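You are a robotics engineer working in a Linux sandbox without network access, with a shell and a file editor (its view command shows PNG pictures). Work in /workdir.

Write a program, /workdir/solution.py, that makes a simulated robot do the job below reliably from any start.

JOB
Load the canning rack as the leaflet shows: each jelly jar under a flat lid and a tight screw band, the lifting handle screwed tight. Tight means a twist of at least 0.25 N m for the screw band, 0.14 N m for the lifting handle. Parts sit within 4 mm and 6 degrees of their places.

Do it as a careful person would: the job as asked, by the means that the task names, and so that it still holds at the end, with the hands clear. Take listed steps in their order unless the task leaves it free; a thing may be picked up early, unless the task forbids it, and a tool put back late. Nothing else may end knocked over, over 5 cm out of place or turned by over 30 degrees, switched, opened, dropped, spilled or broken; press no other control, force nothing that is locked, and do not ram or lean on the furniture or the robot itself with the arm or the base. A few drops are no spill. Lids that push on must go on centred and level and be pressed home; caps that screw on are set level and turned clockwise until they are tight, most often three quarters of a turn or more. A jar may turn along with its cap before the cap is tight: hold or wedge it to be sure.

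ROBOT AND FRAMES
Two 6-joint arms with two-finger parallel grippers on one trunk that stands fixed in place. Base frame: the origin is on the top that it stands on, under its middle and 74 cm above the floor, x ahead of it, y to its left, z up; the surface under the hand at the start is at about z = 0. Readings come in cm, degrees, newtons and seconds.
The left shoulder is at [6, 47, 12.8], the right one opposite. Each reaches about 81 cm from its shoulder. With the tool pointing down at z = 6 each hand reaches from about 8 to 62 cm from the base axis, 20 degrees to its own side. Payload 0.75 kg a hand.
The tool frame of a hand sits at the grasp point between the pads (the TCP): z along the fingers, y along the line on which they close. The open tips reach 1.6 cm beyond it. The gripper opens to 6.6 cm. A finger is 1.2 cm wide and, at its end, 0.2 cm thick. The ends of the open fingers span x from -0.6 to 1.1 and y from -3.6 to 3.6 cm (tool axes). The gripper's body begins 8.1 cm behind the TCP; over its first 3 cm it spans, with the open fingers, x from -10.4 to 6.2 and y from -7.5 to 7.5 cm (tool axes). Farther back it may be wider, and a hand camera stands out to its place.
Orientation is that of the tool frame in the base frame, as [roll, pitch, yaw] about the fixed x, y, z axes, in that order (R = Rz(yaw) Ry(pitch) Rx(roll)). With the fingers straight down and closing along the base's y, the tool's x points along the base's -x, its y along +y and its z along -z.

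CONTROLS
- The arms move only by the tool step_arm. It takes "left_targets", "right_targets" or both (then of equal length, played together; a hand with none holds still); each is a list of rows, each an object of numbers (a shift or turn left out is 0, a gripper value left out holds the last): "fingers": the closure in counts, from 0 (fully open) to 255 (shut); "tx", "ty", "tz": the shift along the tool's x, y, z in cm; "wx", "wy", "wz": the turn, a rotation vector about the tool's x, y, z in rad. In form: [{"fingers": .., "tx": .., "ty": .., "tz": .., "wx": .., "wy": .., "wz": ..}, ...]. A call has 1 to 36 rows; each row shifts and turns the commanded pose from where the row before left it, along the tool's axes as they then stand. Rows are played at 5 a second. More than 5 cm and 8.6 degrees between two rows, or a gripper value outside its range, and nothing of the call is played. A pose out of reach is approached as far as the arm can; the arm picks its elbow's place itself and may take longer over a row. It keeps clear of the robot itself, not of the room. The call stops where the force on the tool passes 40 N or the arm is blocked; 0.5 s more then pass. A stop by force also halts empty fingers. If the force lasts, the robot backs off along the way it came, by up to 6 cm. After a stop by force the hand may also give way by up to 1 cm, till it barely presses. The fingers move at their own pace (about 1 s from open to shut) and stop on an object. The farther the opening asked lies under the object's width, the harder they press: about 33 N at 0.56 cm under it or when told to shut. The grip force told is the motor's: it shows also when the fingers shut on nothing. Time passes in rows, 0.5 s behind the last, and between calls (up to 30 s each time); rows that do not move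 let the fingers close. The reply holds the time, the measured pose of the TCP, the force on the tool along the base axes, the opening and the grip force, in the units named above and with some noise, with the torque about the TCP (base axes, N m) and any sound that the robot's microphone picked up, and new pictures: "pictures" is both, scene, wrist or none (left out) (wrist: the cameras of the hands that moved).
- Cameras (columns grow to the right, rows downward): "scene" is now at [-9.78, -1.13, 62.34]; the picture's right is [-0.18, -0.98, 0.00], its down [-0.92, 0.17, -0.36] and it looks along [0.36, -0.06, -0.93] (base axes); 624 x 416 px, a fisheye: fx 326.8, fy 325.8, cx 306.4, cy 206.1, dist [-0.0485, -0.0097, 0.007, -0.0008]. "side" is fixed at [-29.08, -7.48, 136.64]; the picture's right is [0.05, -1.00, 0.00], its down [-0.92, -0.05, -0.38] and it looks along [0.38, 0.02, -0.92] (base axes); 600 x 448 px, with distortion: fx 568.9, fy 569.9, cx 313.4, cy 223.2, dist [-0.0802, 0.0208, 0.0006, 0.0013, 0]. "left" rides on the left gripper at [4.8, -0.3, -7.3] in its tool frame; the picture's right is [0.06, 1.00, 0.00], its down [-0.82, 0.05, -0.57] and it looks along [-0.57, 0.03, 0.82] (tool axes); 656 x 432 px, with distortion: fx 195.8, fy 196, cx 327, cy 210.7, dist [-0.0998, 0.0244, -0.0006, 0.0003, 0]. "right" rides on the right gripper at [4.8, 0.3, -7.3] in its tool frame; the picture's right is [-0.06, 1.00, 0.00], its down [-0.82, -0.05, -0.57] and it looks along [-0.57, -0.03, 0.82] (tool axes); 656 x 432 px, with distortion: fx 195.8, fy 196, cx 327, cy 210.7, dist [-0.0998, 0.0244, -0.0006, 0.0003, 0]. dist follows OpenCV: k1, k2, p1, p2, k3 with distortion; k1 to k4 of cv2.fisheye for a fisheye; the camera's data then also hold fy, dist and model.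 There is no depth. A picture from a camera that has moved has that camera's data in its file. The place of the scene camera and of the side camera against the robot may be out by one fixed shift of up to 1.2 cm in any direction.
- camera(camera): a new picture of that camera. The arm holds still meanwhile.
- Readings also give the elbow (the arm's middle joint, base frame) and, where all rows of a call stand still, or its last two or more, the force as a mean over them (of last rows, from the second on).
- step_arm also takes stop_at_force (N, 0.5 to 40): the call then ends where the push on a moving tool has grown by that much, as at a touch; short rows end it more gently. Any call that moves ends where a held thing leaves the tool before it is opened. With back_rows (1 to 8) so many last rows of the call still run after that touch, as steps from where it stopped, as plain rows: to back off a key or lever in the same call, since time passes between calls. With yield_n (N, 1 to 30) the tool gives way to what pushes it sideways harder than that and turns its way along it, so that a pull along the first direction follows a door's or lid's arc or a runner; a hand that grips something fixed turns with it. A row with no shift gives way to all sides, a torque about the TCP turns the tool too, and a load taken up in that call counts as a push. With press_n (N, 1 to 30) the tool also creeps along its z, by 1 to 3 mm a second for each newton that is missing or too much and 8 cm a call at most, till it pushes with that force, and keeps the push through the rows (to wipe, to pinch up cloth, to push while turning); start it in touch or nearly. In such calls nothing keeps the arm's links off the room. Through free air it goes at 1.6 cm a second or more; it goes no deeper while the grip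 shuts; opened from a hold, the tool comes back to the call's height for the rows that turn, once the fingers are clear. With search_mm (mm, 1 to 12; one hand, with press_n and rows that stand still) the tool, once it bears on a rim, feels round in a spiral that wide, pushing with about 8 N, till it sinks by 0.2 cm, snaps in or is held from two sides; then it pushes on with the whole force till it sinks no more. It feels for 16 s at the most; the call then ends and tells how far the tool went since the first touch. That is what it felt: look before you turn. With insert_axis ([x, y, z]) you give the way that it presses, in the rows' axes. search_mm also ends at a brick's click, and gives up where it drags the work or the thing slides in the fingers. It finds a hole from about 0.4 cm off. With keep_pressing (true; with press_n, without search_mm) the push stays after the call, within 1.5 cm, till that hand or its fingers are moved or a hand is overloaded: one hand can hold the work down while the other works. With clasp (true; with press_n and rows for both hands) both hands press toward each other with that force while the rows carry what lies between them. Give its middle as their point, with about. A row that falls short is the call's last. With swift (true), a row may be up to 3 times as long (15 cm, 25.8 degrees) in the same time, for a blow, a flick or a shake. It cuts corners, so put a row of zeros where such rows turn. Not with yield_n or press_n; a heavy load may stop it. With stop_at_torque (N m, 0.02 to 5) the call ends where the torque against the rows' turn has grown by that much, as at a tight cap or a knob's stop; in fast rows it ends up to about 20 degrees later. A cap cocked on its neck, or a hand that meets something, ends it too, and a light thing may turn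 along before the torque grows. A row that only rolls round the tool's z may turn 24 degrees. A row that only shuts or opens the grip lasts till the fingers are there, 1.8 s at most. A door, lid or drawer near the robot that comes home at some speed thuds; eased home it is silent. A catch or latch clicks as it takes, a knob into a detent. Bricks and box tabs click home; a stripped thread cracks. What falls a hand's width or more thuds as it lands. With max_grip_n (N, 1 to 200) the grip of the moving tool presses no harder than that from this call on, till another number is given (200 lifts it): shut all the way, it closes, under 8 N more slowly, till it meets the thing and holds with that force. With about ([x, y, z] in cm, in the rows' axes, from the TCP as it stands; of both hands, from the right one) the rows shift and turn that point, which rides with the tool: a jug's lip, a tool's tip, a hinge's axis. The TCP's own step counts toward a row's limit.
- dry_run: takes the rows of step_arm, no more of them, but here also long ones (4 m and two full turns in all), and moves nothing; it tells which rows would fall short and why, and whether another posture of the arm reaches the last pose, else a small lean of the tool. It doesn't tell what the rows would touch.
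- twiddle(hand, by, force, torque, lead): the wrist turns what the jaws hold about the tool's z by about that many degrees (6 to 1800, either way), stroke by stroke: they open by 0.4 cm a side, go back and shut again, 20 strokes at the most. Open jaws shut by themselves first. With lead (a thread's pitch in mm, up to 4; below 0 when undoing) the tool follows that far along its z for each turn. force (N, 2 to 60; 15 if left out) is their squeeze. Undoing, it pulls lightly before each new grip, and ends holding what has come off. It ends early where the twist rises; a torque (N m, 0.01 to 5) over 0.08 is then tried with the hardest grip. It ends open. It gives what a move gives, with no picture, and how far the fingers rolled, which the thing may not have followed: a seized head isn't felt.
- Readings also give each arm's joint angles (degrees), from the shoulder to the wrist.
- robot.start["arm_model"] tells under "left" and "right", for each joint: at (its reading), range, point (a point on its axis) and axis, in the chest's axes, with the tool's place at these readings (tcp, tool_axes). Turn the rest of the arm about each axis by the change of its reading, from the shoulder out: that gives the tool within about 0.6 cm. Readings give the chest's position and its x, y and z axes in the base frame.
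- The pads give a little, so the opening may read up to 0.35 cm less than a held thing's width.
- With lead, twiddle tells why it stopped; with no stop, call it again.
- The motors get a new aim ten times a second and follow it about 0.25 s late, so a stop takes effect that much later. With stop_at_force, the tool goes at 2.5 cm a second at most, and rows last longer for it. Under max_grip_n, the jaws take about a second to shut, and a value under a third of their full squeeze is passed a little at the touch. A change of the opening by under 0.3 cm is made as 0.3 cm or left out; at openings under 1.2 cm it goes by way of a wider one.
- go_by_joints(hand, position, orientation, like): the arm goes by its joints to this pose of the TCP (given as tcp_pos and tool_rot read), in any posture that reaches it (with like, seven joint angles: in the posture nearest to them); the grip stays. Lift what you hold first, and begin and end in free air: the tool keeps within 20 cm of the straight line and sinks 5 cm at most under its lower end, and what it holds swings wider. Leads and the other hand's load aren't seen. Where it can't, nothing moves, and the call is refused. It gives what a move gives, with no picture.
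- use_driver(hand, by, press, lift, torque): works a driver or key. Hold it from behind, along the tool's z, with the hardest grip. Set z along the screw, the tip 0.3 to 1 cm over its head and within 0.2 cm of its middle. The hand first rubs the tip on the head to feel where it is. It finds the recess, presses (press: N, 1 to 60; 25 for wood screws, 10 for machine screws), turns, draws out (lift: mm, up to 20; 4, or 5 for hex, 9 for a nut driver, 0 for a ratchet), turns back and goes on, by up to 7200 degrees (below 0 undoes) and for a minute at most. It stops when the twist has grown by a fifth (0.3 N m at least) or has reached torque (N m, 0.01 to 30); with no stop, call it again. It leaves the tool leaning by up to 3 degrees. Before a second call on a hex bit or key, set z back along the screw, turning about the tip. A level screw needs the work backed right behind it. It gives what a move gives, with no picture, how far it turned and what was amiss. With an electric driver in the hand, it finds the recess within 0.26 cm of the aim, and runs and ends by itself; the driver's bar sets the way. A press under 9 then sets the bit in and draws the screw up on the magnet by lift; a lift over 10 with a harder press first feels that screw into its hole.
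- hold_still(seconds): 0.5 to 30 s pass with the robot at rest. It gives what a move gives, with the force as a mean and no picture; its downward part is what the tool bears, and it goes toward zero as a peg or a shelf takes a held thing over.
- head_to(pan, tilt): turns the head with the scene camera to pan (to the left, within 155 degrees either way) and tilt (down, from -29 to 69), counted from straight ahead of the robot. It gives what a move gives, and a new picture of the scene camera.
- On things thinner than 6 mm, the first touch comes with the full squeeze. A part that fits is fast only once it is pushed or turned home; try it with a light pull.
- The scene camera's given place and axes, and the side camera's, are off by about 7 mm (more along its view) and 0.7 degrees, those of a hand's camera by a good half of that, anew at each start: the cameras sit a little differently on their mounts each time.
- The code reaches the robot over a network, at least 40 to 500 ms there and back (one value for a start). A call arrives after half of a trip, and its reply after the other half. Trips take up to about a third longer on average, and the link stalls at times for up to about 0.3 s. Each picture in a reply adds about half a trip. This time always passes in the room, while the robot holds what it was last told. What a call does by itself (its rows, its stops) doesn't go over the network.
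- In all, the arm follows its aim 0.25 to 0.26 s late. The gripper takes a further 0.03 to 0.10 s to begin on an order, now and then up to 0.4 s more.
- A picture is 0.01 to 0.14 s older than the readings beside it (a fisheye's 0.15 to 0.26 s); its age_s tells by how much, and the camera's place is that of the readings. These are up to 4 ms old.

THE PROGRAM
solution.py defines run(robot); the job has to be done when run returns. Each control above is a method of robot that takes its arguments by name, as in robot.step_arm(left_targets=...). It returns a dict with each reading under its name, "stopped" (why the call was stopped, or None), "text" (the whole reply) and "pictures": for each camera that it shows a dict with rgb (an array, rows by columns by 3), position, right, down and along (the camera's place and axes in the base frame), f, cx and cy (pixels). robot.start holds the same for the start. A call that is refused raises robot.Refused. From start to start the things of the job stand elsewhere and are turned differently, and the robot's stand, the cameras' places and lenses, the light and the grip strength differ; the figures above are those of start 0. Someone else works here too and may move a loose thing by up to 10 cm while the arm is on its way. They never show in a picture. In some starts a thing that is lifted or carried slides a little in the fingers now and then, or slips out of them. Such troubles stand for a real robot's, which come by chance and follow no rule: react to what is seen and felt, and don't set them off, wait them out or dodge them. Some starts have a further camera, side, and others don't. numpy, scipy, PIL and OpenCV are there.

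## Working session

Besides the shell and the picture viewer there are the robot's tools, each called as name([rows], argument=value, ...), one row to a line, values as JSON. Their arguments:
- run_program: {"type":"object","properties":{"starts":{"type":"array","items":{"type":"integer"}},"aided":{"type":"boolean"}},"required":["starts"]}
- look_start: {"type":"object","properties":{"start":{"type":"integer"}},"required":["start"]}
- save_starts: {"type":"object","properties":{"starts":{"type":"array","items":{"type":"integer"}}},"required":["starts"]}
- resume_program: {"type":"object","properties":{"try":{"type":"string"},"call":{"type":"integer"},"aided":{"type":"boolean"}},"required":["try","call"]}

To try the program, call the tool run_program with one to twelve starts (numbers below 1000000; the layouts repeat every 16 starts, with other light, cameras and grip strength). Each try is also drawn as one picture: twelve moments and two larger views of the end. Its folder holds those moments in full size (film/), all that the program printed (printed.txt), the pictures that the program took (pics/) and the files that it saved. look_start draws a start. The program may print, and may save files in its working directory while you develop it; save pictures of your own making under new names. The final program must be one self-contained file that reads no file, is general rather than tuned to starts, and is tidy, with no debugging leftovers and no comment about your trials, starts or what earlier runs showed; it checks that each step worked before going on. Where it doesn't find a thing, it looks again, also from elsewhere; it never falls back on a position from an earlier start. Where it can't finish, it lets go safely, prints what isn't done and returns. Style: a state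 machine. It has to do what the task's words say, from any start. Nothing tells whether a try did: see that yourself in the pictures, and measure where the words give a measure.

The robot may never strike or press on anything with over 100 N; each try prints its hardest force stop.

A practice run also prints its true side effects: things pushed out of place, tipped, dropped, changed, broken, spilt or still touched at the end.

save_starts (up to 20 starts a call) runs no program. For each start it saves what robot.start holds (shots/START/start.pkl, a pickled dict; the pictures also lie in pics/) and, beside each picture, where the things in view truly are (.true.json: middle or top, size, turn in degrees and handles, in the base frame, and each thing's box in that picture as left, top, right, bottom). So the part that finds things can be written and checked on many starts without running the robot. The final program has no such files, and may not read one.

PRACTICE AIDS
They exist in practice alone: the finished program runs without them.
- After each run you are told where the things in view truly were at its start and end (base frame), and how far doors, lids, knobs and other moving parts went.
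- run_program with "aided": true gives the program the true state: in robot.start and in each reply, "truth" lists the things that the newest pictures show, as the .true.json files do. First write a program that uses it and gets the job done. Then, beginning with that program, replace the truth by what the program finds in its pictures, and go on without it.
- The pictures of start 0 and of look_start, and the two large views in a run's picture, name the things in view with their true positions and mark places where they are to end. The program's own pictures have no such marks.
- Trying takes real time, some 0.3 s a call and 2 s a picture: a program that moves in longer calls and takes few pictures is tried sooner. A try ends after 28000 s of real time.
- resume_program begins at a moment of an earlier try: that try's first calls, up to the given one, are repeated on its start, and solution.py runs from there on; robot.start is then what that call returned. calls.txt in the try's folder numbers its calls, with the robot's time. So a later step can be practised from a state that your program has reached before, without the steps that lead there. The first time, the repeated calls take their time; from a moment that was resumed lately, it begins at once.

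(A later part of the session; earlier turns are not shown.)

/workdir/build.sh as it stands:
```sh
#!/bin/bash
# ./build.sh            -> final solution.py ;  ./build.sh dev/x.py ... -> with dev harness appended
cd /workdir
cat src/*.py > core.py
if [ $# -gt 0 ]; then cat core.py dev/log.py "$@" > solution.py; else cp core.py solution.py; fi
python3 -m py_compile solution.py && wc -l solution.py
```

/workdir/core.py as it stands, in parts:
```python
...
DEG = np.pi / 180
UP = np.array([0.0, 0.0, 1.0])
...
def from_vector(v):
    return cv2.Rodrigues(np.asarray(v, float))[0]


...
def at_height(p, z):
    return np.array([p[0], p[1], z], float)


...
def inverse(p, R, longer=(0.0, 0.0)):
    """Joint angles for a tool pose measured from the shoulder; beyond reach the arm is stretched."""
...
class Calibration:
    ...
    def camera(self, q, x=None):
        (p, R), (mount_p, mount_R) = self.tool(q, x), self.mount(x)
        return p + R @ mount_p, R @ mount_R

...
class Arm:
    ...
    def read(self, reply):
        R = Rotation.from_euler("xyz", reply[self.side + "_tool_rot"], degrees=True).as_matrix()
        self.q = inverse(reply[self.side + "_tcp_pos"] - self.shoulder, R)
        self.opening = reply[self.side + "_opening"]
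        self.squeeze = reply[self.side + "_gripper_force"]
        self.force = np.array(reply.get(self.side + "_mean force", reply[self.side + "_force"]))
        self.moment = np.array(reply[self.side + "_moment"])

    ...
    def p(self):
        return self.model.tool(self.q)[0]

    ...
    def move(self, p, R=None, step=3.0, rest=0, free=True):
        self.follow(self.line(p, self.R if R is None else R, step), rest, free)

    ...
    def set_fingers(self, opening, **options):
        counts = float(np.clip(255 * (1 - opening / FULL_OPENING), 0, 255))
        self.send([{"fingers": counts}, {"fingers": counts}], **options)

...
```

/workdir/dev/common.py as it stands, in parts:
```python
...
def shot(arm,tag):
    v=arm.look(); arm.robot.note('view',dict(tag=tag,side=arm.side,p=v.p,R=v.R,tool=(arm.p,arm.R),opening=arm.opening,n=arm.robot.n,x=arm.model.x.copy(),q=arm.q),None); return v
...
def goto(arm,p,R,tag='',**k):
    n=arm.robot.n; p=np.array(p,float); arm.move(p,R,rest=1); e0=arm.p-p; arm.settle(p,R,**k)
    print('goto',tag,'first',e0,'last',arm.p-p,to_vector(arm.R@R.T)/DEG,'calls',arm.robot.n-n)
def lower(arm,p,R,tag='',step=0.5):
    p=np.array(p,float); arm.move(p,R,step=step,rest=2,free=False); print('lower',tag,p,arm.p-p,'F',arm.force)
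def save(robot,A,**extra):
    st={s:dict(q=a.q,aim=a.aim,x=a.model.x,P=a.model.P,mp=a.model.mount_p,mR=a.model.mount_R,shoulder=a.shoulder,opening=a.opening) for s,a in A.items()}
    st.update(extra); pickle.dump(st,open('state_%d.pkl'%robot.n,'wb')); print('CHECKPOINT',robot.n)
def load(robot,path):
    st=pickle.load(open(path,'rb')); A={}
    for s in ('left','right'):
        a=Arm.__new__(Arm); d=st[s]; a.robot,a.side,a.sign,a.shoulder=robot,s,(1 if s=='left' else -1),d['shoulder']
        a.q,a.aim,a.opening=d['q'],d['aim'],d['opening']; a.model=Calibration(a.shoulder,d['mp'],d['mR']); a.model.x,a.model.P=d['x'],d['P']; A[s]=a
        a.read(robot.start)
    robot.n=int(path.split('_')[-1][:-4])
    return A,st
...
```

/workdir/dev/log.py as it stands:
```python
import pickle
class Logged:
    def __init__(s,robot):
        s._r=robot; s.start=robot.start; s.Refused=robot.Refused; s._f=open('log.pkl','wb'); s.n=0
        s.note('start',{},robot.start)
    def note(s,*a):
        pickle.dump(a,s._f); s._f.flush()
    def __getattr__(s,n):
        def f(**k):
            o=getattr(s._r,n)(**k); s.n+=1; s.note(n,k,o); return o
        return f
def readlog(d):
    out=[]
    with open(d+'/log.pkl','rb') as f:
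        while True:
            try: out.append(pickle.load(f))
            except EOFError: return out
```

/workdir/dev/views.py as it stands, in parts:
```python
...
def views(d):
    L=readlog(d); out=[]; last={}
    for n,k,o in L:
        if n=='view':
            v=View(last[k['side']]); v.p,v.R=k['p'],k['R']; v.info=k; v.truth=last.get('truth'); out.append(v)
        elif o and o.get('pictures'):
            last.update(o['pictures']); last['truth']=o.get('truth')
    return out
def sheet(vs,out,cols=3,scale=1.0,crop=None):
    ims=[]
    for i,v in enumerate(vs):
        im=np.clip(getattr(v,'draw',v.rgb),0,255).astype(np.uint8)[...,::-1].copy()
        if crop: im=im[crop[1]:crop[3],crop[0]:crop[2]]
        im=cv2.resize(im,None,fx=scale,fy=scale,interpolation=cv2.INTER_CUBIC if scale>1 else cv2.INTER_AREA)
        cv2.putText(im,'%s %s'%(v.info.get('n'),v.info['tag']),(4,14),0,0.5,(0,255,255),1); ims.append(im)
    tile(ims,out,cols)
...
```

resume_program(try="010_start0", call=220, aided=true)

```text
start 0: the program ran to its end; ended at 415 s after 76 calls; force stops 0; side effects: jel handle is still touched; picture: runs/012_start0/film.png
truly, at the start (base frame, cm): canning rack middle [28.8, 0.0, 1.7], turned -90.0 degrees; homemade jelly jar middle [23.5, 41.8, 3.3], turned 177.0 degrees; flat lid middle [31.1, -15.4, 1.7], turned -91.0 degrees; homemade jelly jar middle [18.1, 31.9, 3.3], turned 58.0 degrees; flat lid middle [30.9, -23.4, 1.7], turned -91.0 degrees; homemade jelly jar middle [23.1, 17.6, 3.3], turned -145.0 degrees; flat lid middle [30.7, -31.4, 1.7], turned -91.0 degrees; homemade jelly jar middle [35.4, 18.2, 3.3], turned 0.0 degrees; flat lid middle [30.5, -39.4, 1.7], turned -91.0 degrees; screw band middle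 [40.0, -19.7, 0.7], turned 70.0 degrees; screw band middle [0.4, -23.9, 0.7], turned -41.0 degrees; screw band middle [16.0, -16.5, 0.7], turned -64.0 degrees; screw band middle [20.3, -47.8, 0.7], turned 54.0 degrees; lifting handle middle [12.0, 5.2, 1.5], turned -96.0 degrees; lid board middle [30.8, -27.4, 0.7], turned -91.0 degrees; leaflet middle [59.4, 3.3, 13.3], turned -84.0 degrees
truly, at the end (base frame, cm): canning rack middle [28.8, 0.0, 1.7], turned -90.0 degrees; homemade jelly jar middle [23.5, 41.8, 3.3], turned 177.0 degrees; flat lid middle [24.3, -4.5, 7.3], turned 58.0 degrees; homemade jelly jar middle [18.1, 31.9, 3.3], turned 58.0 degrees; flat lid middle [30.9, -23.4, 1.7], turned -91.0 degrees; homemade jelly jar middle [24.2, -4.5, 4.0], turned 25.0 degrees; flat lid middle [30.7, -31.4, 1.7], turned -91.0 degrees; homemade jelly jar middle [35.4, 18.2, 3.3], turned 0.0 degrees; flat lid middle [30.5, -39.4, 1.7], turned -91.0 degrees; screw band middle [40.0, -19.7, 0.7], turned 70.0 degrees; screw band middle [0.4, -23.9, 0.7], turned -41.0 degrees; screw band middle [24.2, -4.5, 7.0], turned -163.0 degrees; screw band middle [20.3, -47.8, 0.7], turned 54.0 degrees; lifting handle middle [28.8, 0.1, 9.2], turned -142.0 degrees; lid board middle [30.8, -27.4, 0.7], turned -91.0 degrees; leaflet middle [59.4, 3.3, 13.3], turned -84.0 degrees
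goto  first [ 0.22 -0.04 -0.11] last [ 0.01  0.07 -0.06] [ 0.61 -0.08  0.02] calls 4
goto  first [ 0.1   0.05 -0.25] last [-0.01  0.04 -0.05] [-0.1  -0.02 -0.25] calls 3
lower  [11.82  3.5   2.25] [ 0.08 -0.27  0.06] F [-0.24 -4.69  4.83]
0.89 33.0
     ndle [12.0, 5.4, 9.0] y-13.0 t91
goto  first [ 0.06 -0.09  0.19] last [-0.06 -0.05  0.11] [-0.37  0.16  0.09] calls 5
     ndle [24.0, 16.9, 7.4] y63.0 t0
lower  [24.26 17.71  7.96] [-0.02 -0.06  0.18] F [0.96 0.02 4.27]
lower  [24.26 17.71  7.56] [ 0.03 -0.06 -0.07] F [ 2.29 -0.81  4.56]
lower  [24.26 17.71  7.36] [-0.03  0.02 -0.03] F [-1.97 -0.19  3.77]
lower  [24.26 17.71  7.16] [0.04 0.03 0.02] F [-0.63 -0.08  4.36]
     ndle [24.1, 17.0, 5.7] y63.0 t0
     ndle [24.1, 17.0, 5.7] y63.0 t0
     ndle [24.1, 17.0, 5.7] y63.0 t0
goto  first [ 0.04 -0.08  0.05] last [ 0.02 -0.06  0.05] [-0.04 -0.09 -0.08] calls 5
goto  first [-0.02  0.1   0.16] last [-0.14  0.23  0.04] [0.73 0.41 0.04] calls 7
lower  [24.24 16.77 11.1 ] [-0.07 -0.05  0.  ] F [ 0.82 -2.3   5.79]
2.89 33.0
     ndle [24.1, 16.9, 5.7] y63.0 t0
True
goto  first [ 0.1  -0.17 -0.38] last [ 0.05 -0.07 -0.5 ] [0.51 0.14 0.01] calls 7
     rack [28.8, 0.0, 1.7] y-90.0 t0 |  lid [24.3, -4.5, 7.3] y58.0 t0 |  jar [24.2, -4.5, 4.0] y25.0 t0 | band [24.2, -4.5, 7.0] y-163.0 t0 | ndle [28.8, 0.1, 9.2] y-142.0 t1
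CHECKPOINT 296
```

```bash
cd /workdir && cat runs/012_start0/printed.txt | cut -c1-260; python3 -c "
import sys; sys.path.insert(0,'dev')
from views import *
V=views('runs/012_start0'); sheet(V,'pics/a.png',cols=4,crop=(100,0,560,350))"
```

```text
goto  first [ 0.22 -0.04 -0.11] last [ 0.01  0.07 -0.06] [ 0.61 -0.08  0.02] calls 4
goto  first [ 0.1   0.05 -0.25] last [-0.01  0.04 -0.05] [-0.1  -0.02 -0.25] calls 3
lower  [11.82  3.5   2.25] [ 0.08 -0.27  0.06] F [-0.24 -4.69  4.83]
0.89 33.0
     ndle [12.0, 5.4, 9.0] y-13.0 t91
goto  first [ 0.06 -0.09  0.19] last [-0.06 -0.05  0.11] [-0.37  0.16  0.09] calls 5
     ndle [24.0, 16.9, 7.4] y63.0 t0
lower  [24.26 17.71  7.96] [-0.02 -0.06  0.18] F [0.96 0.02 4.27]
lower  [24.26 17.71  7.56] [ 0.03 -0.06 -0.07] F [ 2.29 -0.81  4.56]
lower  [24.26 17.71  7.36] [-0.03  0.02 -0.03] F [-1.97 -0.19  3.77]
lower  [24.26 17.71  7.16] [0.04 0.03 0.02] F [-0.63 -0.08  4.36]
     ndle [24.1, 17.0, 5.7] y63.0 t0
     ndle [24.1, 17.0, 5.7] y63.0 t0
     ndle [24.1, 17.0, 5.7] y63.0 t0
goto  first [ 0.04 -0.08  0.05] last [ 0.02 -0.06  0.05] [-0.04 -0.09 -0.08] calls 5
goto  first [-0.02  0.1   0.16] last [-0.14  0.23  0.04] [0.73 0.41 0.04] calls 7
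lower  [24.24 16.77 11.1 ] [-0.07 -0.05  0.  ] F [ 0.82 -2.3   5.79]
2.89 33.0
     ndle [24.1, 16.9, 5.7] y63.0 t0
True
goto  first [ 0.1  -0.17 -0.38] last [ 0.05 -0.07 -0.5 ] [0.51 0.14 0.01] calls 7
     rack [28.8, 0.0, 1.7] y-90.0 t0 |  lid [24.3, -4.5, 7.3] y58.0 t0 |  jar [24.2, -4.5, 4.0] y25.0 t0 | band [24.2, -4.5, 7.0] y-163.0 t0 | ndle [28.8, 0.1, 9.2] y-142.0 t1
CHECKPOINT 296
```

View /workdir/pics/a.png

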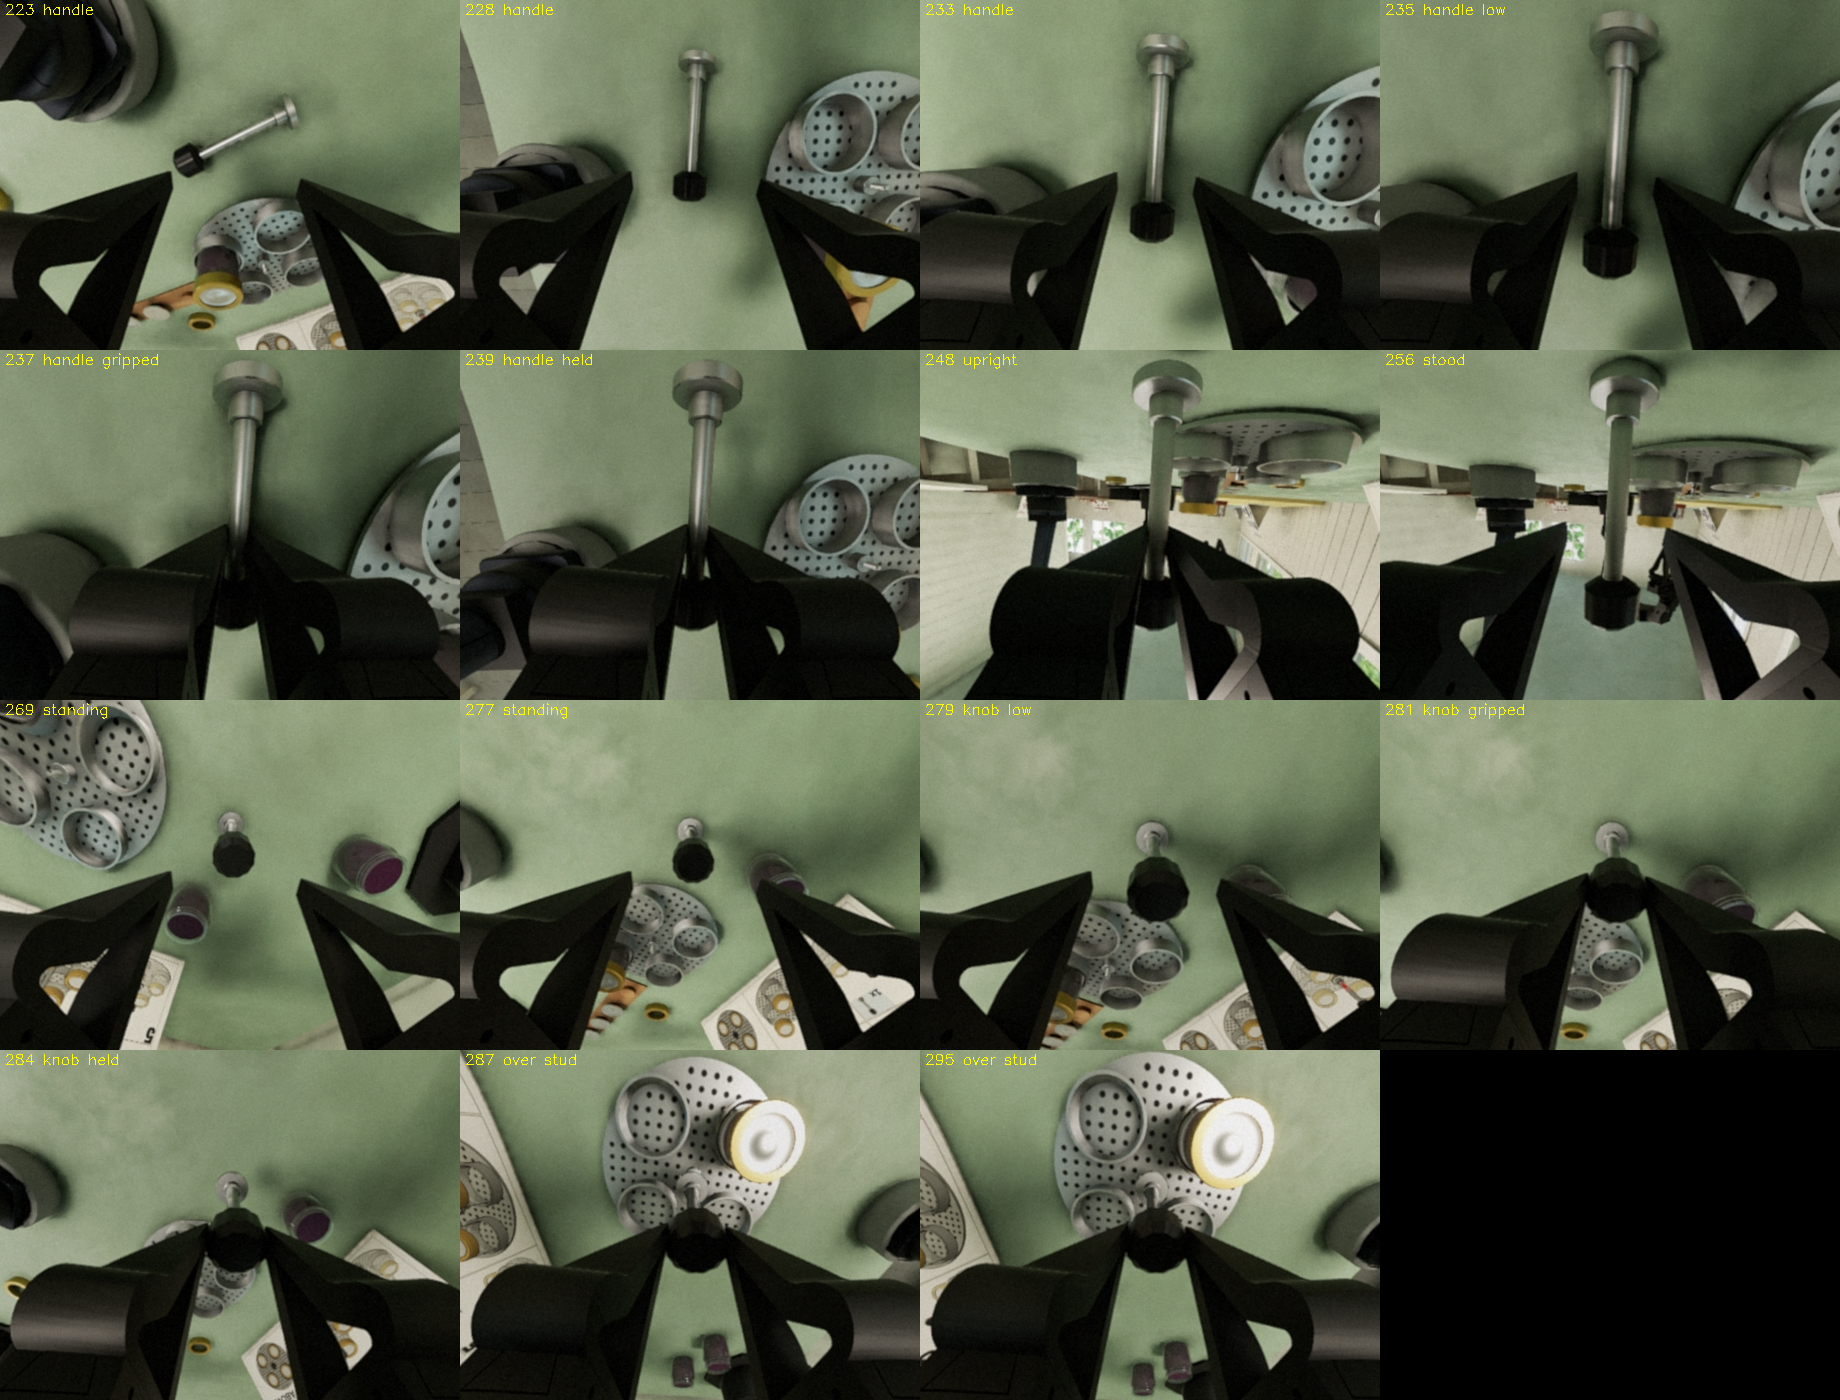

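```bash
cd /workdir && cat > dev/x4.py <<'E'
def tellh(arm):
    o=arm.robot.camera(camera='scene')
    return ' | '.join('%s %s y%s t%s'%(t['name'][-4:],t['centre'],t['yaw'],t['tilt']) for t in o['truth'] if t['name'] in('canning rack','lifting handle'))
def run(robot):
    robot=Logged(robot); A,st=load(robot,'/workdir/runs/012_start0/state_296.pkl'); L,Rr=A['left'],A['right']; p,R=st['p'],st['R']
    for dz in (0.9,1.3,1.7,2.1,2.5):
        lower(L,p-UP*dz,R); print(tellh(L))
        if L.force[2]>13 or L.p[2]-p[2]+dz>0.35: break
    for stroke in range(3):
        for k in range(7):
            o=robot.step_arm(left_targets=[{'wz':11*DEG}]*4+[{'tz':0}]*2,press_n=5,stop_at_torque=0.3); L.read(o)
            print(k,'p',L.p,'q6 %.1f'%(L.q[5]/DEG),'F',L.force,'M',L.moment,o['stopped'],tellh(L))
            if o['stopped']: print(o['text']); break
        L.aim=L.q.copy(); shot(L,'turned'); save(robot,A)
        if o['stopped']: break
        L.set_fingers(5); P=L.p; L.move(P+UP*2.5,L.R); goto(L,at_height(p,P[2]+2),R); lower(L,at_height(p,P[2]),R); L.set_fingers(0)
E
./build.sh dev/common.py dev/x4.py
```

```text
624 solution.py
```

resume_program(try="012_start0", call=296, aided=true)

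```text
start 0: the program ran to its end; ended at 536 s after 88 calls; force stops 0; side effects: jel handle is still touched; picture: runs/013_start0/film.png
truly, at the start (base frame, cm): canning rack middle [28.8, 0.0, 1.7], turned -90.0 degrees; homemade jelly jar middle [23.5, 41.8, 3.3], turned 177.0 degrees; flat lid middle [31.1, -15.4, 1.7], turned -91.0 degrees; homemade jelly jar middle [18.1, 31.9, 3.3], turned 58.0 degrees; flat lid middle [30.9, -23.4, 1.7], turned -91.0 degrees; homemade jelly jar middle [23.1, 17.6, 3.3], turned -145.0 degrees; flat lid middle [30.7, -31.4, 1.7], turned -91.0 degrees; homemade jelly jar middle [35.4, 18.2, 3.3], turned 0.0 degrees; flat lid middle [30.5, -39.4, 1.7], turned -91.0 degrees; screw band middle [40.0, -19.7, 0.7], turned 70.0 degrees; screw band middle [0.4, -23.9, 0.7], turned -41.0 degrees; screw band middle [16.0, -16.5, 0.7], turned -64.0 degrees; screw band middle [20.3, -47.8, 0.7], turned 54.0 degrees; lifting handle middle [12.0, 5.2, 1.5], turned -96.0 degrees; lid board middle [30.8, -27.4, 0.7], turned -91.0 degrees; leaflet middle [59.4, 3.3, 13.3], turned -84.0 degrees
truly, at the end (base frame, cm): canning rack middle [28.9, 0.1, 1.7], turned -90.0 degrees; homemade jelly jar middle [23.5, 41.8, 3.3], turned 177.0 degrees; flat lid middle [24.4, -4.4, 7.3], turned 58.0 degrees; homemade jelly jar middle [18.1, 31.9, 3.3], turned 58.0 degrees; flat lid middle [30.9, -23.4, 1.7], turned -91.0 degrees; homemade jelly jar middle [24.3, -4.4, 4.0], turned 25.0 degrees; flat lid middle [30.7, -31.4, 1.7], turned -91.0 degrees; homemade jelly jar middle [35.4, 18.2, 3.3], turned 0.0 degrees; flat lid middle [30.5, -39.4, 1.7], turned -91.0 degrees; screw band middle [40.0, -19.7, 0.7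], turned 70.0 degrees; screw band middle [0.4, -23.9, 0.7], turned -41.0 degrees; screw band middle [24.3, -4.4, 7.0], turned -162.0 degrees; screw band middle [20.3, -47.8, 0.7], turned 54.0 degrees; lifting handle middle [28.9, 0.1, 7.8], turned 13.0 degrees; lid board middle [30.8, -27.4, 0.7], turned -91.0 degrees; leaflet middle [59.4, 3.3, 13.3], turned -84.0 degrees
.17 0.11 0.14] [ 0.22 -0.    0.15] calls 8
lower  [28.77  0.27 12.31] [ 0.21  0.01 -0.27] F [ 2.97 -6.    5.86]
0 p [29.14  0.31 11.66] q6 -119.9 F [  6.86 -10.98  13.52] M [0.29 0.34 0.07] None rack [28.9, 0.0, 1.7] y-90.0 t0 | ndle [28.9, 0.0, 8.0] y-135.0 t0
1 p [29.19  0.21 11.65] q6 -75.8 F [  6.89 -12.91  17.87] M [0.58 0.33 0.08] None rack [28.8, 0.1, 1.7] y-90.0 t0 | ndle [28.8, 0.1, 7.9] y-180.0 t0
2 p [29.05  0.09 11.62] q6 -32.0 F [ 2.76 -5.53 11.75] M [0.36 0.52 0.08] None rack [28.8, 0.3, 1.7] y-89.0 t0 | ndle [28.8, 0.3, 7.9] y137.0 t0
3 p [28.81 -0.03 11.58] q6 12.4 F [ 3.89 -9.89 16.45] M [0.4  0.46 0.05] None rack [28.8, 0.3, 1.7] y-89.0 t0 | ndle [28.8, 0.3, 7.9] y92.0 t0
4 p [28.57  0.02 11.58] q6 56.1 F [ 0.79 -7.03 17.01] M [0.61 0.52 0.1 ] None rack [28.8, 0.3, 1.7] y-89.0 t0 | ndle [28.8, 0.3, 7.9] y48.0 t0
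5 p [28.52  0.2  11.54] q6 100.1 F [-4.15  5.05 12.15] M [0.7  0.37 0.11] None rack [28.9, 0.3, 1.7] y-89.0 t0 | ndle [28.9, 0.3, 7.9] y4.0 t0
6 p [28.69  0.29 11.52] q6 144.3 F [-4.82  9.14  7.62] M [0.16 0.51 0.06] None rack [29.0, 0.1, 1.7] y-90.0 t0 | ndle [29.0, 0.1, 7.9] y-40.0 t0
CHECKPOINT 346
goto  first [ 0.29  0.1  -2.15] last [ 0.03  0.02 -0.13] [ 0.23 -0.01  0.13] calls 7
lower  [28.77  0.27 10.92] [ 0.14 -0.11  0.07] F [ 2.04 -4.21  5.71]
0 p [29.    0.18 10.93] q6 -119.1 F [-1.46  2.78  3.73] M [-0.17 -0.14  0.02] None rack [29.0, 0.1, 1.7] y-90.0 t0 | ndle [29.0, 0.1, 7.9] y-84.0 t0
1 p [29.03  0.1  10.89] q6 -75.4 F [-2.72  6.29  4.76] M [-0.46 -0.01  0.04] None rack [29.0, 0.1, 1.7] y-90.0 t0 | ndle [29.0, 0.1, 7.9] y-128.0 t0
2 p [29.02  0.06 10.86] q6 -31.5 F [-0.88  1.09 11.84] M [-0.49  0.02  0.05] None rack [29.0, 0.1, 1.7] y-90.0 t0 | ndle [29.0, 0.1, 7.9] y-171.0 t0
3 p [28.97  0.04 10.85] q6 12.6 F [ 2.48 -4.98 16.45] M [0.33 0.41 0.07] None rack [29.0, 0.1, 1.7] y-90.0 t0 | ndle [29.0, 0.1, 7.8] y145.0 t0
4 p [28.95  0.06 10.82] q6 56.7 F [ 2.45 -5.81 14.55] M [-0.31  0.    0.08] None rack [29.0, 0.1, 1.7] y-90.0 t0 | ndle [29.0, 0.1, 7.8] y101.0 t0
5 p [28.93  0.07 10.8 ] q6 100.6 F [-3.33  7.42  4.9 ] M [-0.55  0.02  0.1 ] None rack [29.0, 0.1, 1.7] y-90.0 t0 | ndle [29.0, 0.1, 7.8] y57.0 t0
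6 p [28.94  0.12 10.74] q6 144.6 F [-1.93  3.35 10.5 ] M [-0.35  0.11  0.04] None rack [29.0, 0.1, 1.7] y-90.0 t0 | ndle [29.0, 0.1, 7.8] y13.0 t0
CHECKPOINT 372
goto  first [ 0.06  0.15 -2.05] last [-0.03  0.02 -0.02] [ 0.02 -0.04 -0.13] calls 8
lower  [28.77  0.27 10.15] [-0.03 -0.06  0.42] F [ 1.15 -4.51  5.58]
```

```bash
cd /workdir && cat runs/013_start0/printed.txt | cut -c1-260
```

```text
lower  [28.77  0.27 14.2 ] [-0.02 -0.05 -0.49] F [ 10.97 -22.11   3.56]
rack [28.8, 0.0, 1.7] y-90.0 t0 | ndle [28.8, 0.0, 8.3] y-142.0 t0
lower  [28.77  0.27 13.8 ] [ 0.   -0.04 -0.35] F [  9.87 -22.66   4.26]
rack [28.8, 0.0, 1.7] y-90.0 t0 | ndle [28.8, 0.0, 8.1] y-142.0 t0
lower  [28.77  0.27 13.4 ] [ 0.   -0.03  0.05] F [  9.75 -22.44   6.73]
rack [28.8, 0.0, 1.7] y-90.0 t0 | ndle [28.8, 0.0, 8.1] y-142.0 t0
lower  [28.77  0.27 13.  ] [ 0.   -0.05  0.44] F [-3.63  4.27  8.7 ]
rack [28.8, 0.0, 1.7] y-90.0 t0 | ndle [28.8, 0.0, 8.1] y-142.0 t0
0 p [28.86  0.18 13.41] q6 -119.9 F [-3.32  4.71  9.36] M [0.26 0.46 0.07] None rack [28.8, 0.0, 1.7] y-90.0 t0 | ndle [28.8, 0.0, 8.0] y174.0 t0
1 p [28.95  0.09 13.4 ] q6 -75.4 F [-5.48  9.33  4.38] M [-0.03  0.19  0.09] None rack [28.8, 0.0, 1.7] y-90.0 t0 | ndle [28.8, 0.0, 8.0] y129.0 t0
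2 p [28.92 -0.05 13.36] q6 -31.6 F [ 1.38 -7.92 14.77] M [-0.36  0.08  0.04] None rack [28.8, 0.0, 1.7] y-90.0 t0 | ndle [28.8, 0.0, 8.0] y85.0 t0
3 p [28.83 -0.14 13.32] q6 12.4 F [-0.14 -6.43 17.53] M [0.46 0.43 0.09] None rack [28.8, 0.0, 1.7] y-90.0 t0 | ndle [28.8, 0.0, 8.0] y41.0 t0
4 p [28.69 -0.07 13.3 ] q6 56.2 F [ 0.47 -7.27 17.75] M [0.31 0.57 0.1 ] None rack [28.8, 0.1, 1.7] y-90.0 t0 | ndle [28.8, 0.1, 8.0] y-3.0 t0
5 p [28.68  0.05 13.28] q6 100.6 F [ 0.29 -6.32 17.92] M [0.31 0.1  0.06] None rack [28.9, 0.1, 1.7] y-90.0 t0 | ndle [28.9, 0.0, 8.0] y-48.0 t0
6 p [28.75  0.1  13.26] q6 144.5 F [-3.63  3.32 10.12] M [-0.21  0.07  0.03] None rack [28.9, 0.0, 1.7] y-90.0 t0 | ndle [28.9, 0.0, 8.0] y-92.0 t0
CHECKPOINT 319
goto  first [ 0.53  0.14 -2.38] last [0.17 0.11 0.14] [ 0.22 -0.    0.15] calls 8
lower  [28.77  0.27 12.31] [ 0.21  0.01 -0.27] F [ 2.97 -6.    5.86]
0 p [29.14  0.31 11.66] q6 -119.9 F [  6.86 -10.98  13.52] M [0.29 0.34 0.07] None rack [28.9, 0.0, 1.7] y-90.0 t0 | ndle [28.9, 0.0, 8.0] y-135.0 t0
1 p [29.19  0.21 11.65] q6 -75.8 F [  6.89 -12.91  17.87] M [0.58 0.33 0.08] None rack [28.8, 0.1, 1.7] y-90.0 t0 | ndle [28.8, 0.1, 7.9] y-180.0 t0
2 p [29.05  0.09 11.62] q6 -32.0 F [ 2.76 -5.53 11.75] M [0.36 0.52 0.08] None rack [28.8, 0.3, 1.7] y-89.0 t0 | ndle [28.8, 0.3, 7.9] y137.0 t0
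3 p [28.81 -0.03 11.58] q6 12.4 F [ 3.89 -9.89 16.45] M [0.4  0.46 0.05] None rack [28.8, 0.3, 1.7] y-89.0 t0 | ndle [28.8, 0.3, 7.9] y92.0 t0
4 p [28.57  0.02 11.58] q6 56.1 F [ 0.79 -7.03 17.01] M [0.61 0.52 0.1 ] None rack [28.8, 0.3, 1.7] y-89.0 t0 | ndle [28.8, 0.3, 7.9] y48.0 t0
5 p [28.52  0.2  11.54] q6 100.1 F [-4.15  5.05 12.15] M [0.7  0.37 0.11] None rack [28.9, 0.3, 1.7] y-89.0 t0 | ndle [28.9, 0.3, 7.9] y4.0 t0
6 p [28.69  0.29 11.52] q6 144.3 F [-4.82  9.14  7.62] M [0.16 0.51 0.06] None rack [29.0, 0.1, 1.7] y-90.0 t0 | ndle [29.0, 0.1, 7.9] y-40.0 t0
CHECKPOINT 346
goto  first [ 0.29  0.1  -2.15] last [ 0.03  0.02 -0.13] [ 0.23 -0.01  0.13] calls 7
lower  [28.77  0.27 10.92] [ 0.14 -0.11  0.07] F [ 2.04 -4.21  5.71]
0 p [29.    0.18 10.93] q6 -119.1 F [-1.46  2.78  3.73] M [-0.17 -0.14  0.02] None rack [29.0, 0.1, 1.7] y-90.0 t0 | ndle [29.0, 0.1, 7.9] y-84.0 t0
1 p [29.03  0.1  10.89] q6 -75.4 F [-2.72  6.29  4.76] M [-0.46 -0.01  0.04] None rack [29.0, 0.1, 1.7] y-90.0 t0 | ndle [29.0, 0.1, 7.9] y-128.0 t0
2 p [29.02  0.06 10.86] q6 -31.5 F [-0.88  1.09 11.84] M [-0.49  0.02  0.05] None rack [29.0, 0.1, 1.7] y-90.0 t0 | ndle [29.0, 0.1, 7.9] y-171.0 t0
3 p [28.97  0.04 10.85] q6 12.6 F [ 2.48 -4.98 16.45] M [0.33 0.41 0.07] None rack [29.0, 0.1, 1.7] y-90.0 t0 | ndle [29.0, 0.1, 7.8] y145.0 t0
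4 p [28.95  0.06 10.82] q6 56.7 F [ 2.45 -5.81 14.55] M [-0.31  0.    0.08] None rack [29.0, 0.1, 1.7] y-90.0 t0 | ndle [29.0, 0.1, 7.8] y101.0 t0
5 p [28.93  0.07 10.8 ] q6 100.6 F [-3.33  7.42  4.9 ] M [-0.55  0.02  0.1 ] None rack [29.0, 0.1, 1.7] y-90.0 t0 | ndle [29.0, 0.1, 7.8] y57.0 t0
6 p [28.94  0.12 10.74] q6 144.6 F [-1.93  3.35 10.5 ] M [-0.35  0.11  0.04] None rack [29.0, 0.1, 1.7] y-90.0 t0 | ndle [29.0, 0.1, 7.8] y13.0 t0
CHECKPOINT 372
goto  first [ 0.06  0.15 -2.05] last [-0.03  0.02 -0.02] [ 0.02 -0.04 -0.13] calls 8
lower  [28.77  0.27 10.15] [-0.03 -0.06  0.42] F [ 1.15 -4.51  5.58]
```

```bash
cd /workdir
cat > dev/an9.py <<'E'
import sys; sys.path.insert(0,'dev')
from views import *
def chain(runs,side):
    """true commanded joints and measured joints per call"""
    out=[]; first=True
    for d in runs:
        L=readlog(d)
        if first:
            st=L[0][2]; sh=np.array(st['chest position'])+st['arm_model'][side]['point'][1]
            rd=lambda o:(np.array(o[side+'_tcp_pos'])-sh,Rotation.from_euler('xyz',o[side+'_tool_rot'],degrees=True).as_matrix())
            p,R=rd(st); first=False; out.append((0,inverse(p,R),inverse(p,R),0,st[side+'_force'])); i=0
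        else: i=int(open(d+'/calls.txt').read().split('\n')[-2].split()[0])-sum(1 for n,k,o in L[1:] if o)
        for n,k,o in L[1:]:
            if not o: continue
            i+=1
            if n=='step_arm' and side+'_targets' in k:
                for r in k[side+'_targets']:
                    p=p+R@[r.get(a,0) for a in('tx','ty','tz')]; R=R@from_vector([r.get(a,0) for a in('wx','wy','wz')])
                if 'press_n' in k: p,R=rd(o)
                out.append((i,inverse(p,R),inverse(*rd(o)),len(k[side+'_targets']),o[side+'_force']))
    return out
if __name__=='__main__':
  for runs,side,lo in ((['runs/007_start0'],'left',12),(['runs/007_start0','runs/010_start0','runs/012_start0'],'left',220)):
    C=chain(runs,side)
    for a,b in zip(C,C[1:]):
        if b[0]>lo: print(b[0],'%2d'%b[3],' | '.join('%6.2f %6.2f %5.2f'%((b[1][j]-a[1][j])/DEG,(b[2][j]-a[2][j])/DEG,(b[1][j]-b[2][j])/DEG) for j in (0,1,2,4)))
E
python3 dev/an9.py
```

```text
13 11   0.90   1.03 -0.21 |   1.73   4.50 -1.71 |   0.97  -0.10  0.43 | -10.52 -10.16 -0.17
14  1   0.00  -0.01 -0.19 |   0.00  -0.05 -1.65 |   0.00   0.09  0.34 |   0.00  -0.04 -0.13
15 19  -2.68  -2.69 -0.19 |  -0.72  -0.59 -1.79 |   0.78   0.46  0.67 |  -0.46  -0.35 -0.24
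16  1   0.00  -0.10 -0.08 |   0.00  -0.02 -1.77 |   0.00   0.00  0.66 |   0.00   0.02 -0.25
17 11   0.82   0.96 -0.22 | -28.56 -29.18 -1.15 |  45.29  45.44  0.52 | -27.04 -27.05 -0.25
18  1   0.00  -0.01 -0.22 |   0.00  -0.02 -1.13 |   0.00   0.03  0.49 |   0.00  -0.01 -0.24
19  8   4.69   4.49 -0.01 | -11.11 -11.56 -0.67 |  10.39  10.69  0.19 |   1.76   1.20  0.33
20  2  -0.21   0.02 -0.24 |   1.76  -0.01  1.10 |  -0.99   0.04 -0.84 |  -0.67  -0.37  0.02
21  2  -0.06  -0.10 -0.20 |   0.50   0.28  1.32 |  -0.31  -0.24 -0.91 |   0.64   0.24  0.42
22  1   0.00   0.04 -0.24 |   0.00  -0.01  1.33 |   0.00  -0.02 -0.89 |   0.00  -0.03  0.45
23  3   0.00  -0.01 -0.23 |   2.69   2.93  1.10 |   6.04   4.97  0.18 |  -8.22  -7.69 -0.08
24  1   0.00   0.00 -0.24 |   0.00  -0.01  1.11 |   0.00   0.08  0.10 |   0.00  -0.07 -0.01
25 12   0.01  -0.24  0.01 |   4.46   4.49  1.08 |   4.48   4.21  0.37 |  -8.89  -8.85 -0.05
26  1   0.00   0.00  0.01 |   0.00  -0.01  1.10 |   0.00   0.07  0.31 |   0.00  -0.05 -0.00
27  2   0.00   0.02 -0.02 |   0.00   0.19  0.91 |   0.00   0.06  0.25 |   0.00  -0.03  0.03
28  5   0.25   0.03  0.20 |  -8.19  -6.23 -1.05 |  -8.32  -7.31 -0.76 |  14.31  13.89  0.45
29  1   0.00   0.00  0.20 |   0.00  -0.05 -1.00 |   0.00  -0.10 -0.66 |   0.00   0.15  0.30
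30  8 -10.85 -10.39 -0.25 |  45.60  43.09  1.51 | -68.50 -66.89 -2.27 |  24.35  23.72  0.93
31  3  -0.15  -0.46  0.05 |   0.33   1.15  0.69 |   7.69   5.45 -0.03 |  -7.47  -6.63  0.09
32  2   0.31   0.04  0.31 |  -2.01   0.02 -1.34 |   0.42  -0.01  0.40 |   0.64   1.06 -0.33
33  2   0.15   0.15  0.31 |  -0.50   0.01 -1.85 |   0.02  -0.06  0.48 |  -0.90  -0.54 -0.69
34  2   0.00   0.10  0.21 |   0.00  -0.07 -1.78 |   0.00  -0.06  0.54 |  -0.22  -0.01 -0.90
35  2  -0.00  -0.01  0.22 |   0.00  -0.03 -1.75 |  -0.00  -0.00  0.54 |   0.00  -0.06 -0.84
36  2  -0.01   0.04  0.16 |   0.00   0.02 -1.77 |  -0.00  -0.12  0.65 |   0.00   0.05 -0.89
37  2   0.00  -0.05  0.21 |  -0.00  -0.12 -1.65 |   0.00   0.17  0.48 |   0.00  -0.45 -0.44
38  1   0.00   0.00  0.21 |   0.00   0.00 -1.65 |   0.00   0.00  0.48 |   0.00   0.00 -0.44
39  5  -0.00   0.07  0.14 |   0.33  -0.01 -1.31 |   2.26   1.90  0.83 |  -2.55  -2.53 -0.46
40  5  -0.31  -0.04 -0.14 |   2.38   0.42  0.64 |   1.20   1.81  0.21 |  -1.48  -1.71 -0.23
41  3  -0.00  -0.00 -0.13 |  -1.51   0.02 -0.89 |   0.42  -0.02  0.65 |  -0.34  -0.04 -0.53
42  3  -0.00  -0.01 -0.13 |  -0.22   0.03 -1.14 |   0.26   0.33  0.58 |  -0.50  -0.67 -0.36
43  3  -0.00  -0.04 -0.08 |  -0.14   0.01 -1.29 |   0.25   0.38  0.45 |  -0.25  -0.45 -0.16
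44  3   0.18  -0.01  0.10 |   0.08  -0.04 -1.18 |   0.24   0.07  0.63 |  -0.13  -0.03 -0.27
45  3   0.04   0.00  0.14 |   0.07  -0.03 -1.08 |   0.24   0.05  0.82 |  -0.41  -0.02 -0.66
46  2   0.00   0.04  0.10 |   0.00  -0.08 -1.00 |   0.00   0.12  0.70 |   0.00  -0.09 -0.56
47  1   0.00   0.00  0.10 |   0.00  -0.00 -1.00 |   0.00  -0.01  0.71 |   0.00   0.02 -0.58
48  4  -0.01   0.00  0.09 |  -0.88  -0.34 -1.55 |  -9.81  -8.31 -0.79 |  10.41   9.52  0.31
49  1   0.00   0.02  0.08 |   0.00  -0.12 -1.43 |   0.00  -0.26 -0.53 |   0.00   0.15  0.16
50  8  -0.35  -0.27 -0.00 |  -0.23  -0.30 -1.37 |  -5.45  -5.45 -0.53 |   5.61   5.62  0.15
51  1   0.00   0.00 -0.01 |   0.00   0.13 -1.49 |   0.00  -0.29 -0.24 |   0.00   0.15  0.00
52 15  29.77  29.88 -0.12 | -55.10 -56.30 -0.29 |  77.43  76.96  0.23 | -21.37 -21.56  0.19
221 14 -26.21 -25.91 -0.21 |  12.75  12.53  1.27 | -15.04 -14.07 -0.75 |   1.65   1.80  0.21
222 12 -14.87 -15.02 -0.05 |  13.78  14.17  0.88 | -10.59 -10.89 -0.45 |  -3.91  -3.53 -0.17
223  1   0.00  -0.04 -0.01 |   0.00   0.01  0.87 |   0.00  -0.03 -0.42 |   0.00  -0.04 -0.13
224 13  -2.78  -2.72 -0.07 |  24.20  24.50  0.57 | -33.16 -33.44 -0.14 |  29.23  29.20 -0.10
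225  2  -0.03  -0.15  0.06 |  -1.78  -0.05 -1.16 |   1.07   0.41  0.52 |  -0.82  -0.67 -0.25
226  2   0.22   0.00  0.28 |  -0.50  -0.19 -1.47 |   0.29   0.66  0.15 |   0.64  -0.06  0.45
227  2   0.12   0.09  0.31 |   0.00   0.02 -1.49 |  -1.13  -0.78 -0.21 |   0.15   0.79 -0.19
228  1   0.00   0.03  0.29 |   0.00  -0.07 -1.42 |   0.00   0.03 -0.24 |   0.00  -0.06 -0.13
229  2   0.00   0.01  0.27 |   0.00  -0.05 -1.37 |   0.00  -0.05 -0.19 |   0.00   0.00 -0.13
230  3   0.34   0.45  0.16 |  -1.52  -1.45 -1.44 |  12.77  12.34  0.24 | -11.20 -10.99 -0.34
231  2  -0.31  -0.05 -0.10 |  -0.25  -0.43 -1.26 |   0.00   0.31 -0.06 |  -0.00  -0.39  0.05
232  2  -0.07  -0.10 -0.07 |   2.10  -0.02  0.87 |  -0.85   0.02 -0.94 |   0.65   0.10  0.60
233  1   0.00  -0.12  0.05 |   0.00   0.03  0.84 |   0.00  -0.15 -0.79 |   0.00   0.12  0.49
234  9   0.48   0.37  0.16 |   0.18   0.34  0.68 |   6.45   4.92  0.74 |  -6.32  -5.58 -0.26
235  1   0.00   0.02  0.14 |   0.00   0.07  0.62 |   0.00  -0.04  0.77 |   0.00   0.08 -0.33
236  2   0.00   0.08  0.06 |   0.00  -0.05  0.66 |   0.00   0.22  0.55 |   0.00  -0.26 -0.07
237  1   0.00   0.00  0.06 |   0.00   0.00  0.66 |   0.00   0.00  0.55 |   0.00   0.00 -0.07
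238  6  -0.17  -0.17  0.06 |  -6.77  -4.68 -1.43 |  -7.86  -6.28 -1.03 |  12.70  11.94  0.69
239  1   0.00   0.02  0.04 |   0.00  -0.02 -1.41 |   0.00  -0.13 -0.90 |   0.00   0.04  0.64
241  6  17.42  17.17  0.28 | -32.63 -33.21 -0.83 |  30.88  30.34 -0.37 | -18.13 -17.89  0.40
242 20  41.60  41.77  0.11 |  -2.69  -2.66 -0.86 |  35.44  34.73  0.35 |  -7.82  -6.68 -0.74
243  7  -0.05   0.02  0.04 |  14.55  13.02  0.67 |   4.14   4.25  0.23 |  -3.17  -3.06 -0.85
244  2  -0.23  -0.21  0.02 |  -1.60   0.02 -0.94 |  -1.02  -0.26 -0.53 |  -0.20  -0.21 -0.84
245  2   0.20  -0.01  0.23 |  -0.07  -0.31 -0.70 |   0.84   0.14  0.17 |  -0.00  -0.46 -0.39
246  2   0.15   0.25  0.13 |   1.65   0.14  0.81 |   0.01  -0.11  0.29 |   0.90   0.99 -0.47
247  2  -0.35  -0.14 -0.08 |   0.11   0.07  0.85 |   0.08   0.22  0.15 |  -0.74  -0.49 -0.72
248  1   0.00  -0.04 -0.04 |   0.00   0.10  0.75 |   0.00  -0.02  0.17 |   0.00   0.03 -0.75
250  4   0.20  -0.01  0.17 |   1.74   1.44  1.05 |   0.08   0.08  0.17 |  -0.37  -0.44 -0.68
251  4   0.11   0.03  0.24 |   1.11   1.32  0.84 |   0.09   0.04  0.22 |  -0.08  -0.16 -0.60
252  3   0.04   0.06  0.23 |   0.21   0.18  0.86 |   0.00   0.05  0.17 |   0.00  -0.06 -0.54
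253  3  -0.01   0.11  0.11 |   0.44   0.42  0.89 |   0.00  -0.04  0.21 |  -0.00   0.07 -0.61
255  2   0.00  -0.02  0.12 |   0.00   0.08  0.80 |   0.00   0.04  0.17 |   0.00  -0.03 -0.58
256  1   0.00   0.02  0.10 |   0.00   0.00  0.80 |   0.00   0.00  0.17 |   0.00   0.02 -0.60
258  7  11.83  11.72  0.21 |  -6.25  -4.35 -1.09 |  -1.30  -0.54 -0.60 |   7.78   7.44 -0.26
259  7   0.02   0.30 -0.07 | -16.13 -16.23 -0.99 |  -6.47  -6.21 -0.86 |   6.91   6.84 -0.20
260  2   0.00  -0.02 -0.05 |   0.00   0.03 -1.02 |   0.00  -0.15 -0.71 |   0.00   0.10 -0.30
262 26 -46.16 -46.13 -0.07 |  -1.91  -2.39 -0.54 | -25.93 -25.88 -0.76 |  -0.15  -0.56  0.12
264 14   0.95   0.63  0.25 |  10.37   8.88  0.96 |  -2.09  -2.39 -0.47 |  -6.56  -6.32 -0.13
265  2   0.14   0.23  0.16 |  -1.65  -0.05 -0.65 |   0.92   0.02  0.44 |  -0.16  -0.08 -0.21
266  2  -0.35  -0.03 -0.16 |  -0.12  -0.02 -0.75 |   0.28   0.02  0.70 |  -0.08  -0.01 -0.28
267  2  -0.03   0.00 -0.19 |  -0.10  -0.04 -0.81 |   0.03   0.07  0.67 |  -0.06  -0.03 -0.31
268  2  -0.04  -0.10 -0.13 |  -0.06  -0.02 -0.85 |  -0.00   0.04  0.62 |   0.00  -0.02 -0.29
269  1   0.00  -0.01 -0.11 |   0.00  -0.01 -0.84 |   0.00   0.01  0.61 |   0.00  -0.00 -0.29
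270 14  -0.37  -0.21 -0.26 |   2.38   0.56  0.98 |  -1.74  -0.88 -0.25 |   1.00   0.92 -0.22
271  2  -0.15  -0.12 -0.29 |  -1.60  -0.05 -0.57 |   0.84   0.12  0.47 |  -0.84  -0.64 -0.41
272  2   0.02  -0.16 -0.12 |  -0.05   0.00 -0.62 |   0.31   0.08  0.70 |  -0.06  -0.28 -0.19
273  2   0.32   0.27 -0.07 |  -0.05  -0.10 -0.57 |   0.00   0.35  0.35 |   0.90   0.72 -0.01
274  2  -0.19  -0.02 -0.25 |   1.69   0.08  1.04 |  -1.14  -0.36 -0.44 |  -0.64  -0.20 -0.44
275  2  -0.13  -0.10 -0.28 |  -1.60  -0.01 -0.55 |   0.84  -0.00  0.40 |  -0.26  -0.59 -0.11
276  2   0.01  -0.05 -0.22 |  -0.00   0.00 -0.55 |   0.23   0.13  0.50 |   0.90   1.06 -0.28
277  1   0.00  -0.01 -0.22 |   0.00  -0.03 -0.52 |   0.00   0.02  0.48 |   0.00   0.01 -0.29
278 13   0.05  -0.03 -0.14 |   4.35   2.83  1.00 |   6.69   6.61  0.56 | -10.26 -10.26 -0.30
279  1   0.00   0.00 -0.14 |   0.00  -0.02  1.02 |   0.00   0.08  0.48 |   0.00  -0.07 -0.23
280  2   0.00  -0.12 -0.03 |   0.00   0.07  0.95 |   0.00  -0.01  0.49 |   0.00  -0.05 -0.18
281  1   0.00   0.00 -0.03 |   0.00   0.00  0.95 |   0.00   0.00  0.49 |   0.00   0.00 -0.18
283  7   0.22   0.05  0.14 |  -5.48  -3.75 -0.78 | -14.16 -12.90 -0.77 |  17.78  17.26  0.34
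284  1   0.00   0.01  0.13 |   0.00  -0.07 -0.71 |   0.00  -0.07 -0.70 |   0.00   0.04  0.30
285 23   0.90   1.08 -0.06 |  11.05   9.22  1.12 |  -6.11  -6.12 -0.69 |  -4.18  -3.78 -0.09
286  5  -5.96  -5.77 -0.25 |  26.77  27.06  0.83 | -40.32 -40.39 -0.62 |  14.34  14.11  0.14
287  1   0.00   0.01 -0.25 |   0.00   0.19  0.64 |   0.00  -0.40 -0.21 |   0.00   0.02  0.12
288  2  -0.20  -0.25 -0.20 |  -2.10  -0.03 -1.43 |   4.16   3.09  0.86 |  -3.76  -3.16 -0.48
289  2   0.33   0.10  0.02 |  -0.50   0.05 -1.98 |   0.56   0.27  1.14 |  -0.33  -0.11 -0.70
290  2  -0.20   0.01 -0.19 |   0.00  -0.05 -1.93 |   0.00   0.09  1.05 |  -0.03  -0.04 -0.69
291  2  -0.06  -0.02 -0.22 |   0.00   0.00 -1.93 |   0.00  -0.04  1.10 |  -0.00   0.04 -0.73
292  2  -0.04  -0.00 -0.26 |   0.00  -0.14 -1.79 |   0.00   0.23  0.87 |  -0.00  -0.18 -0.55
293  2  -0.04  -0.04 -0.26 |   0.00  -0.04 -1.75 |   0.00   0.02  0.85 |  -0.00   0.03 -0.58
294  2   0.00  -0.01 -0.25 |   0.00  -0.01 -1.74 |   0.00  -0.00  0.85 |   0.00   0.01 -0.59
295  1   0.00  -0.01 -0.24 |   0.00  -0.01 -1.73 |   0.00  -0.00  0.85 |   0.00   0.01 -0.60
```

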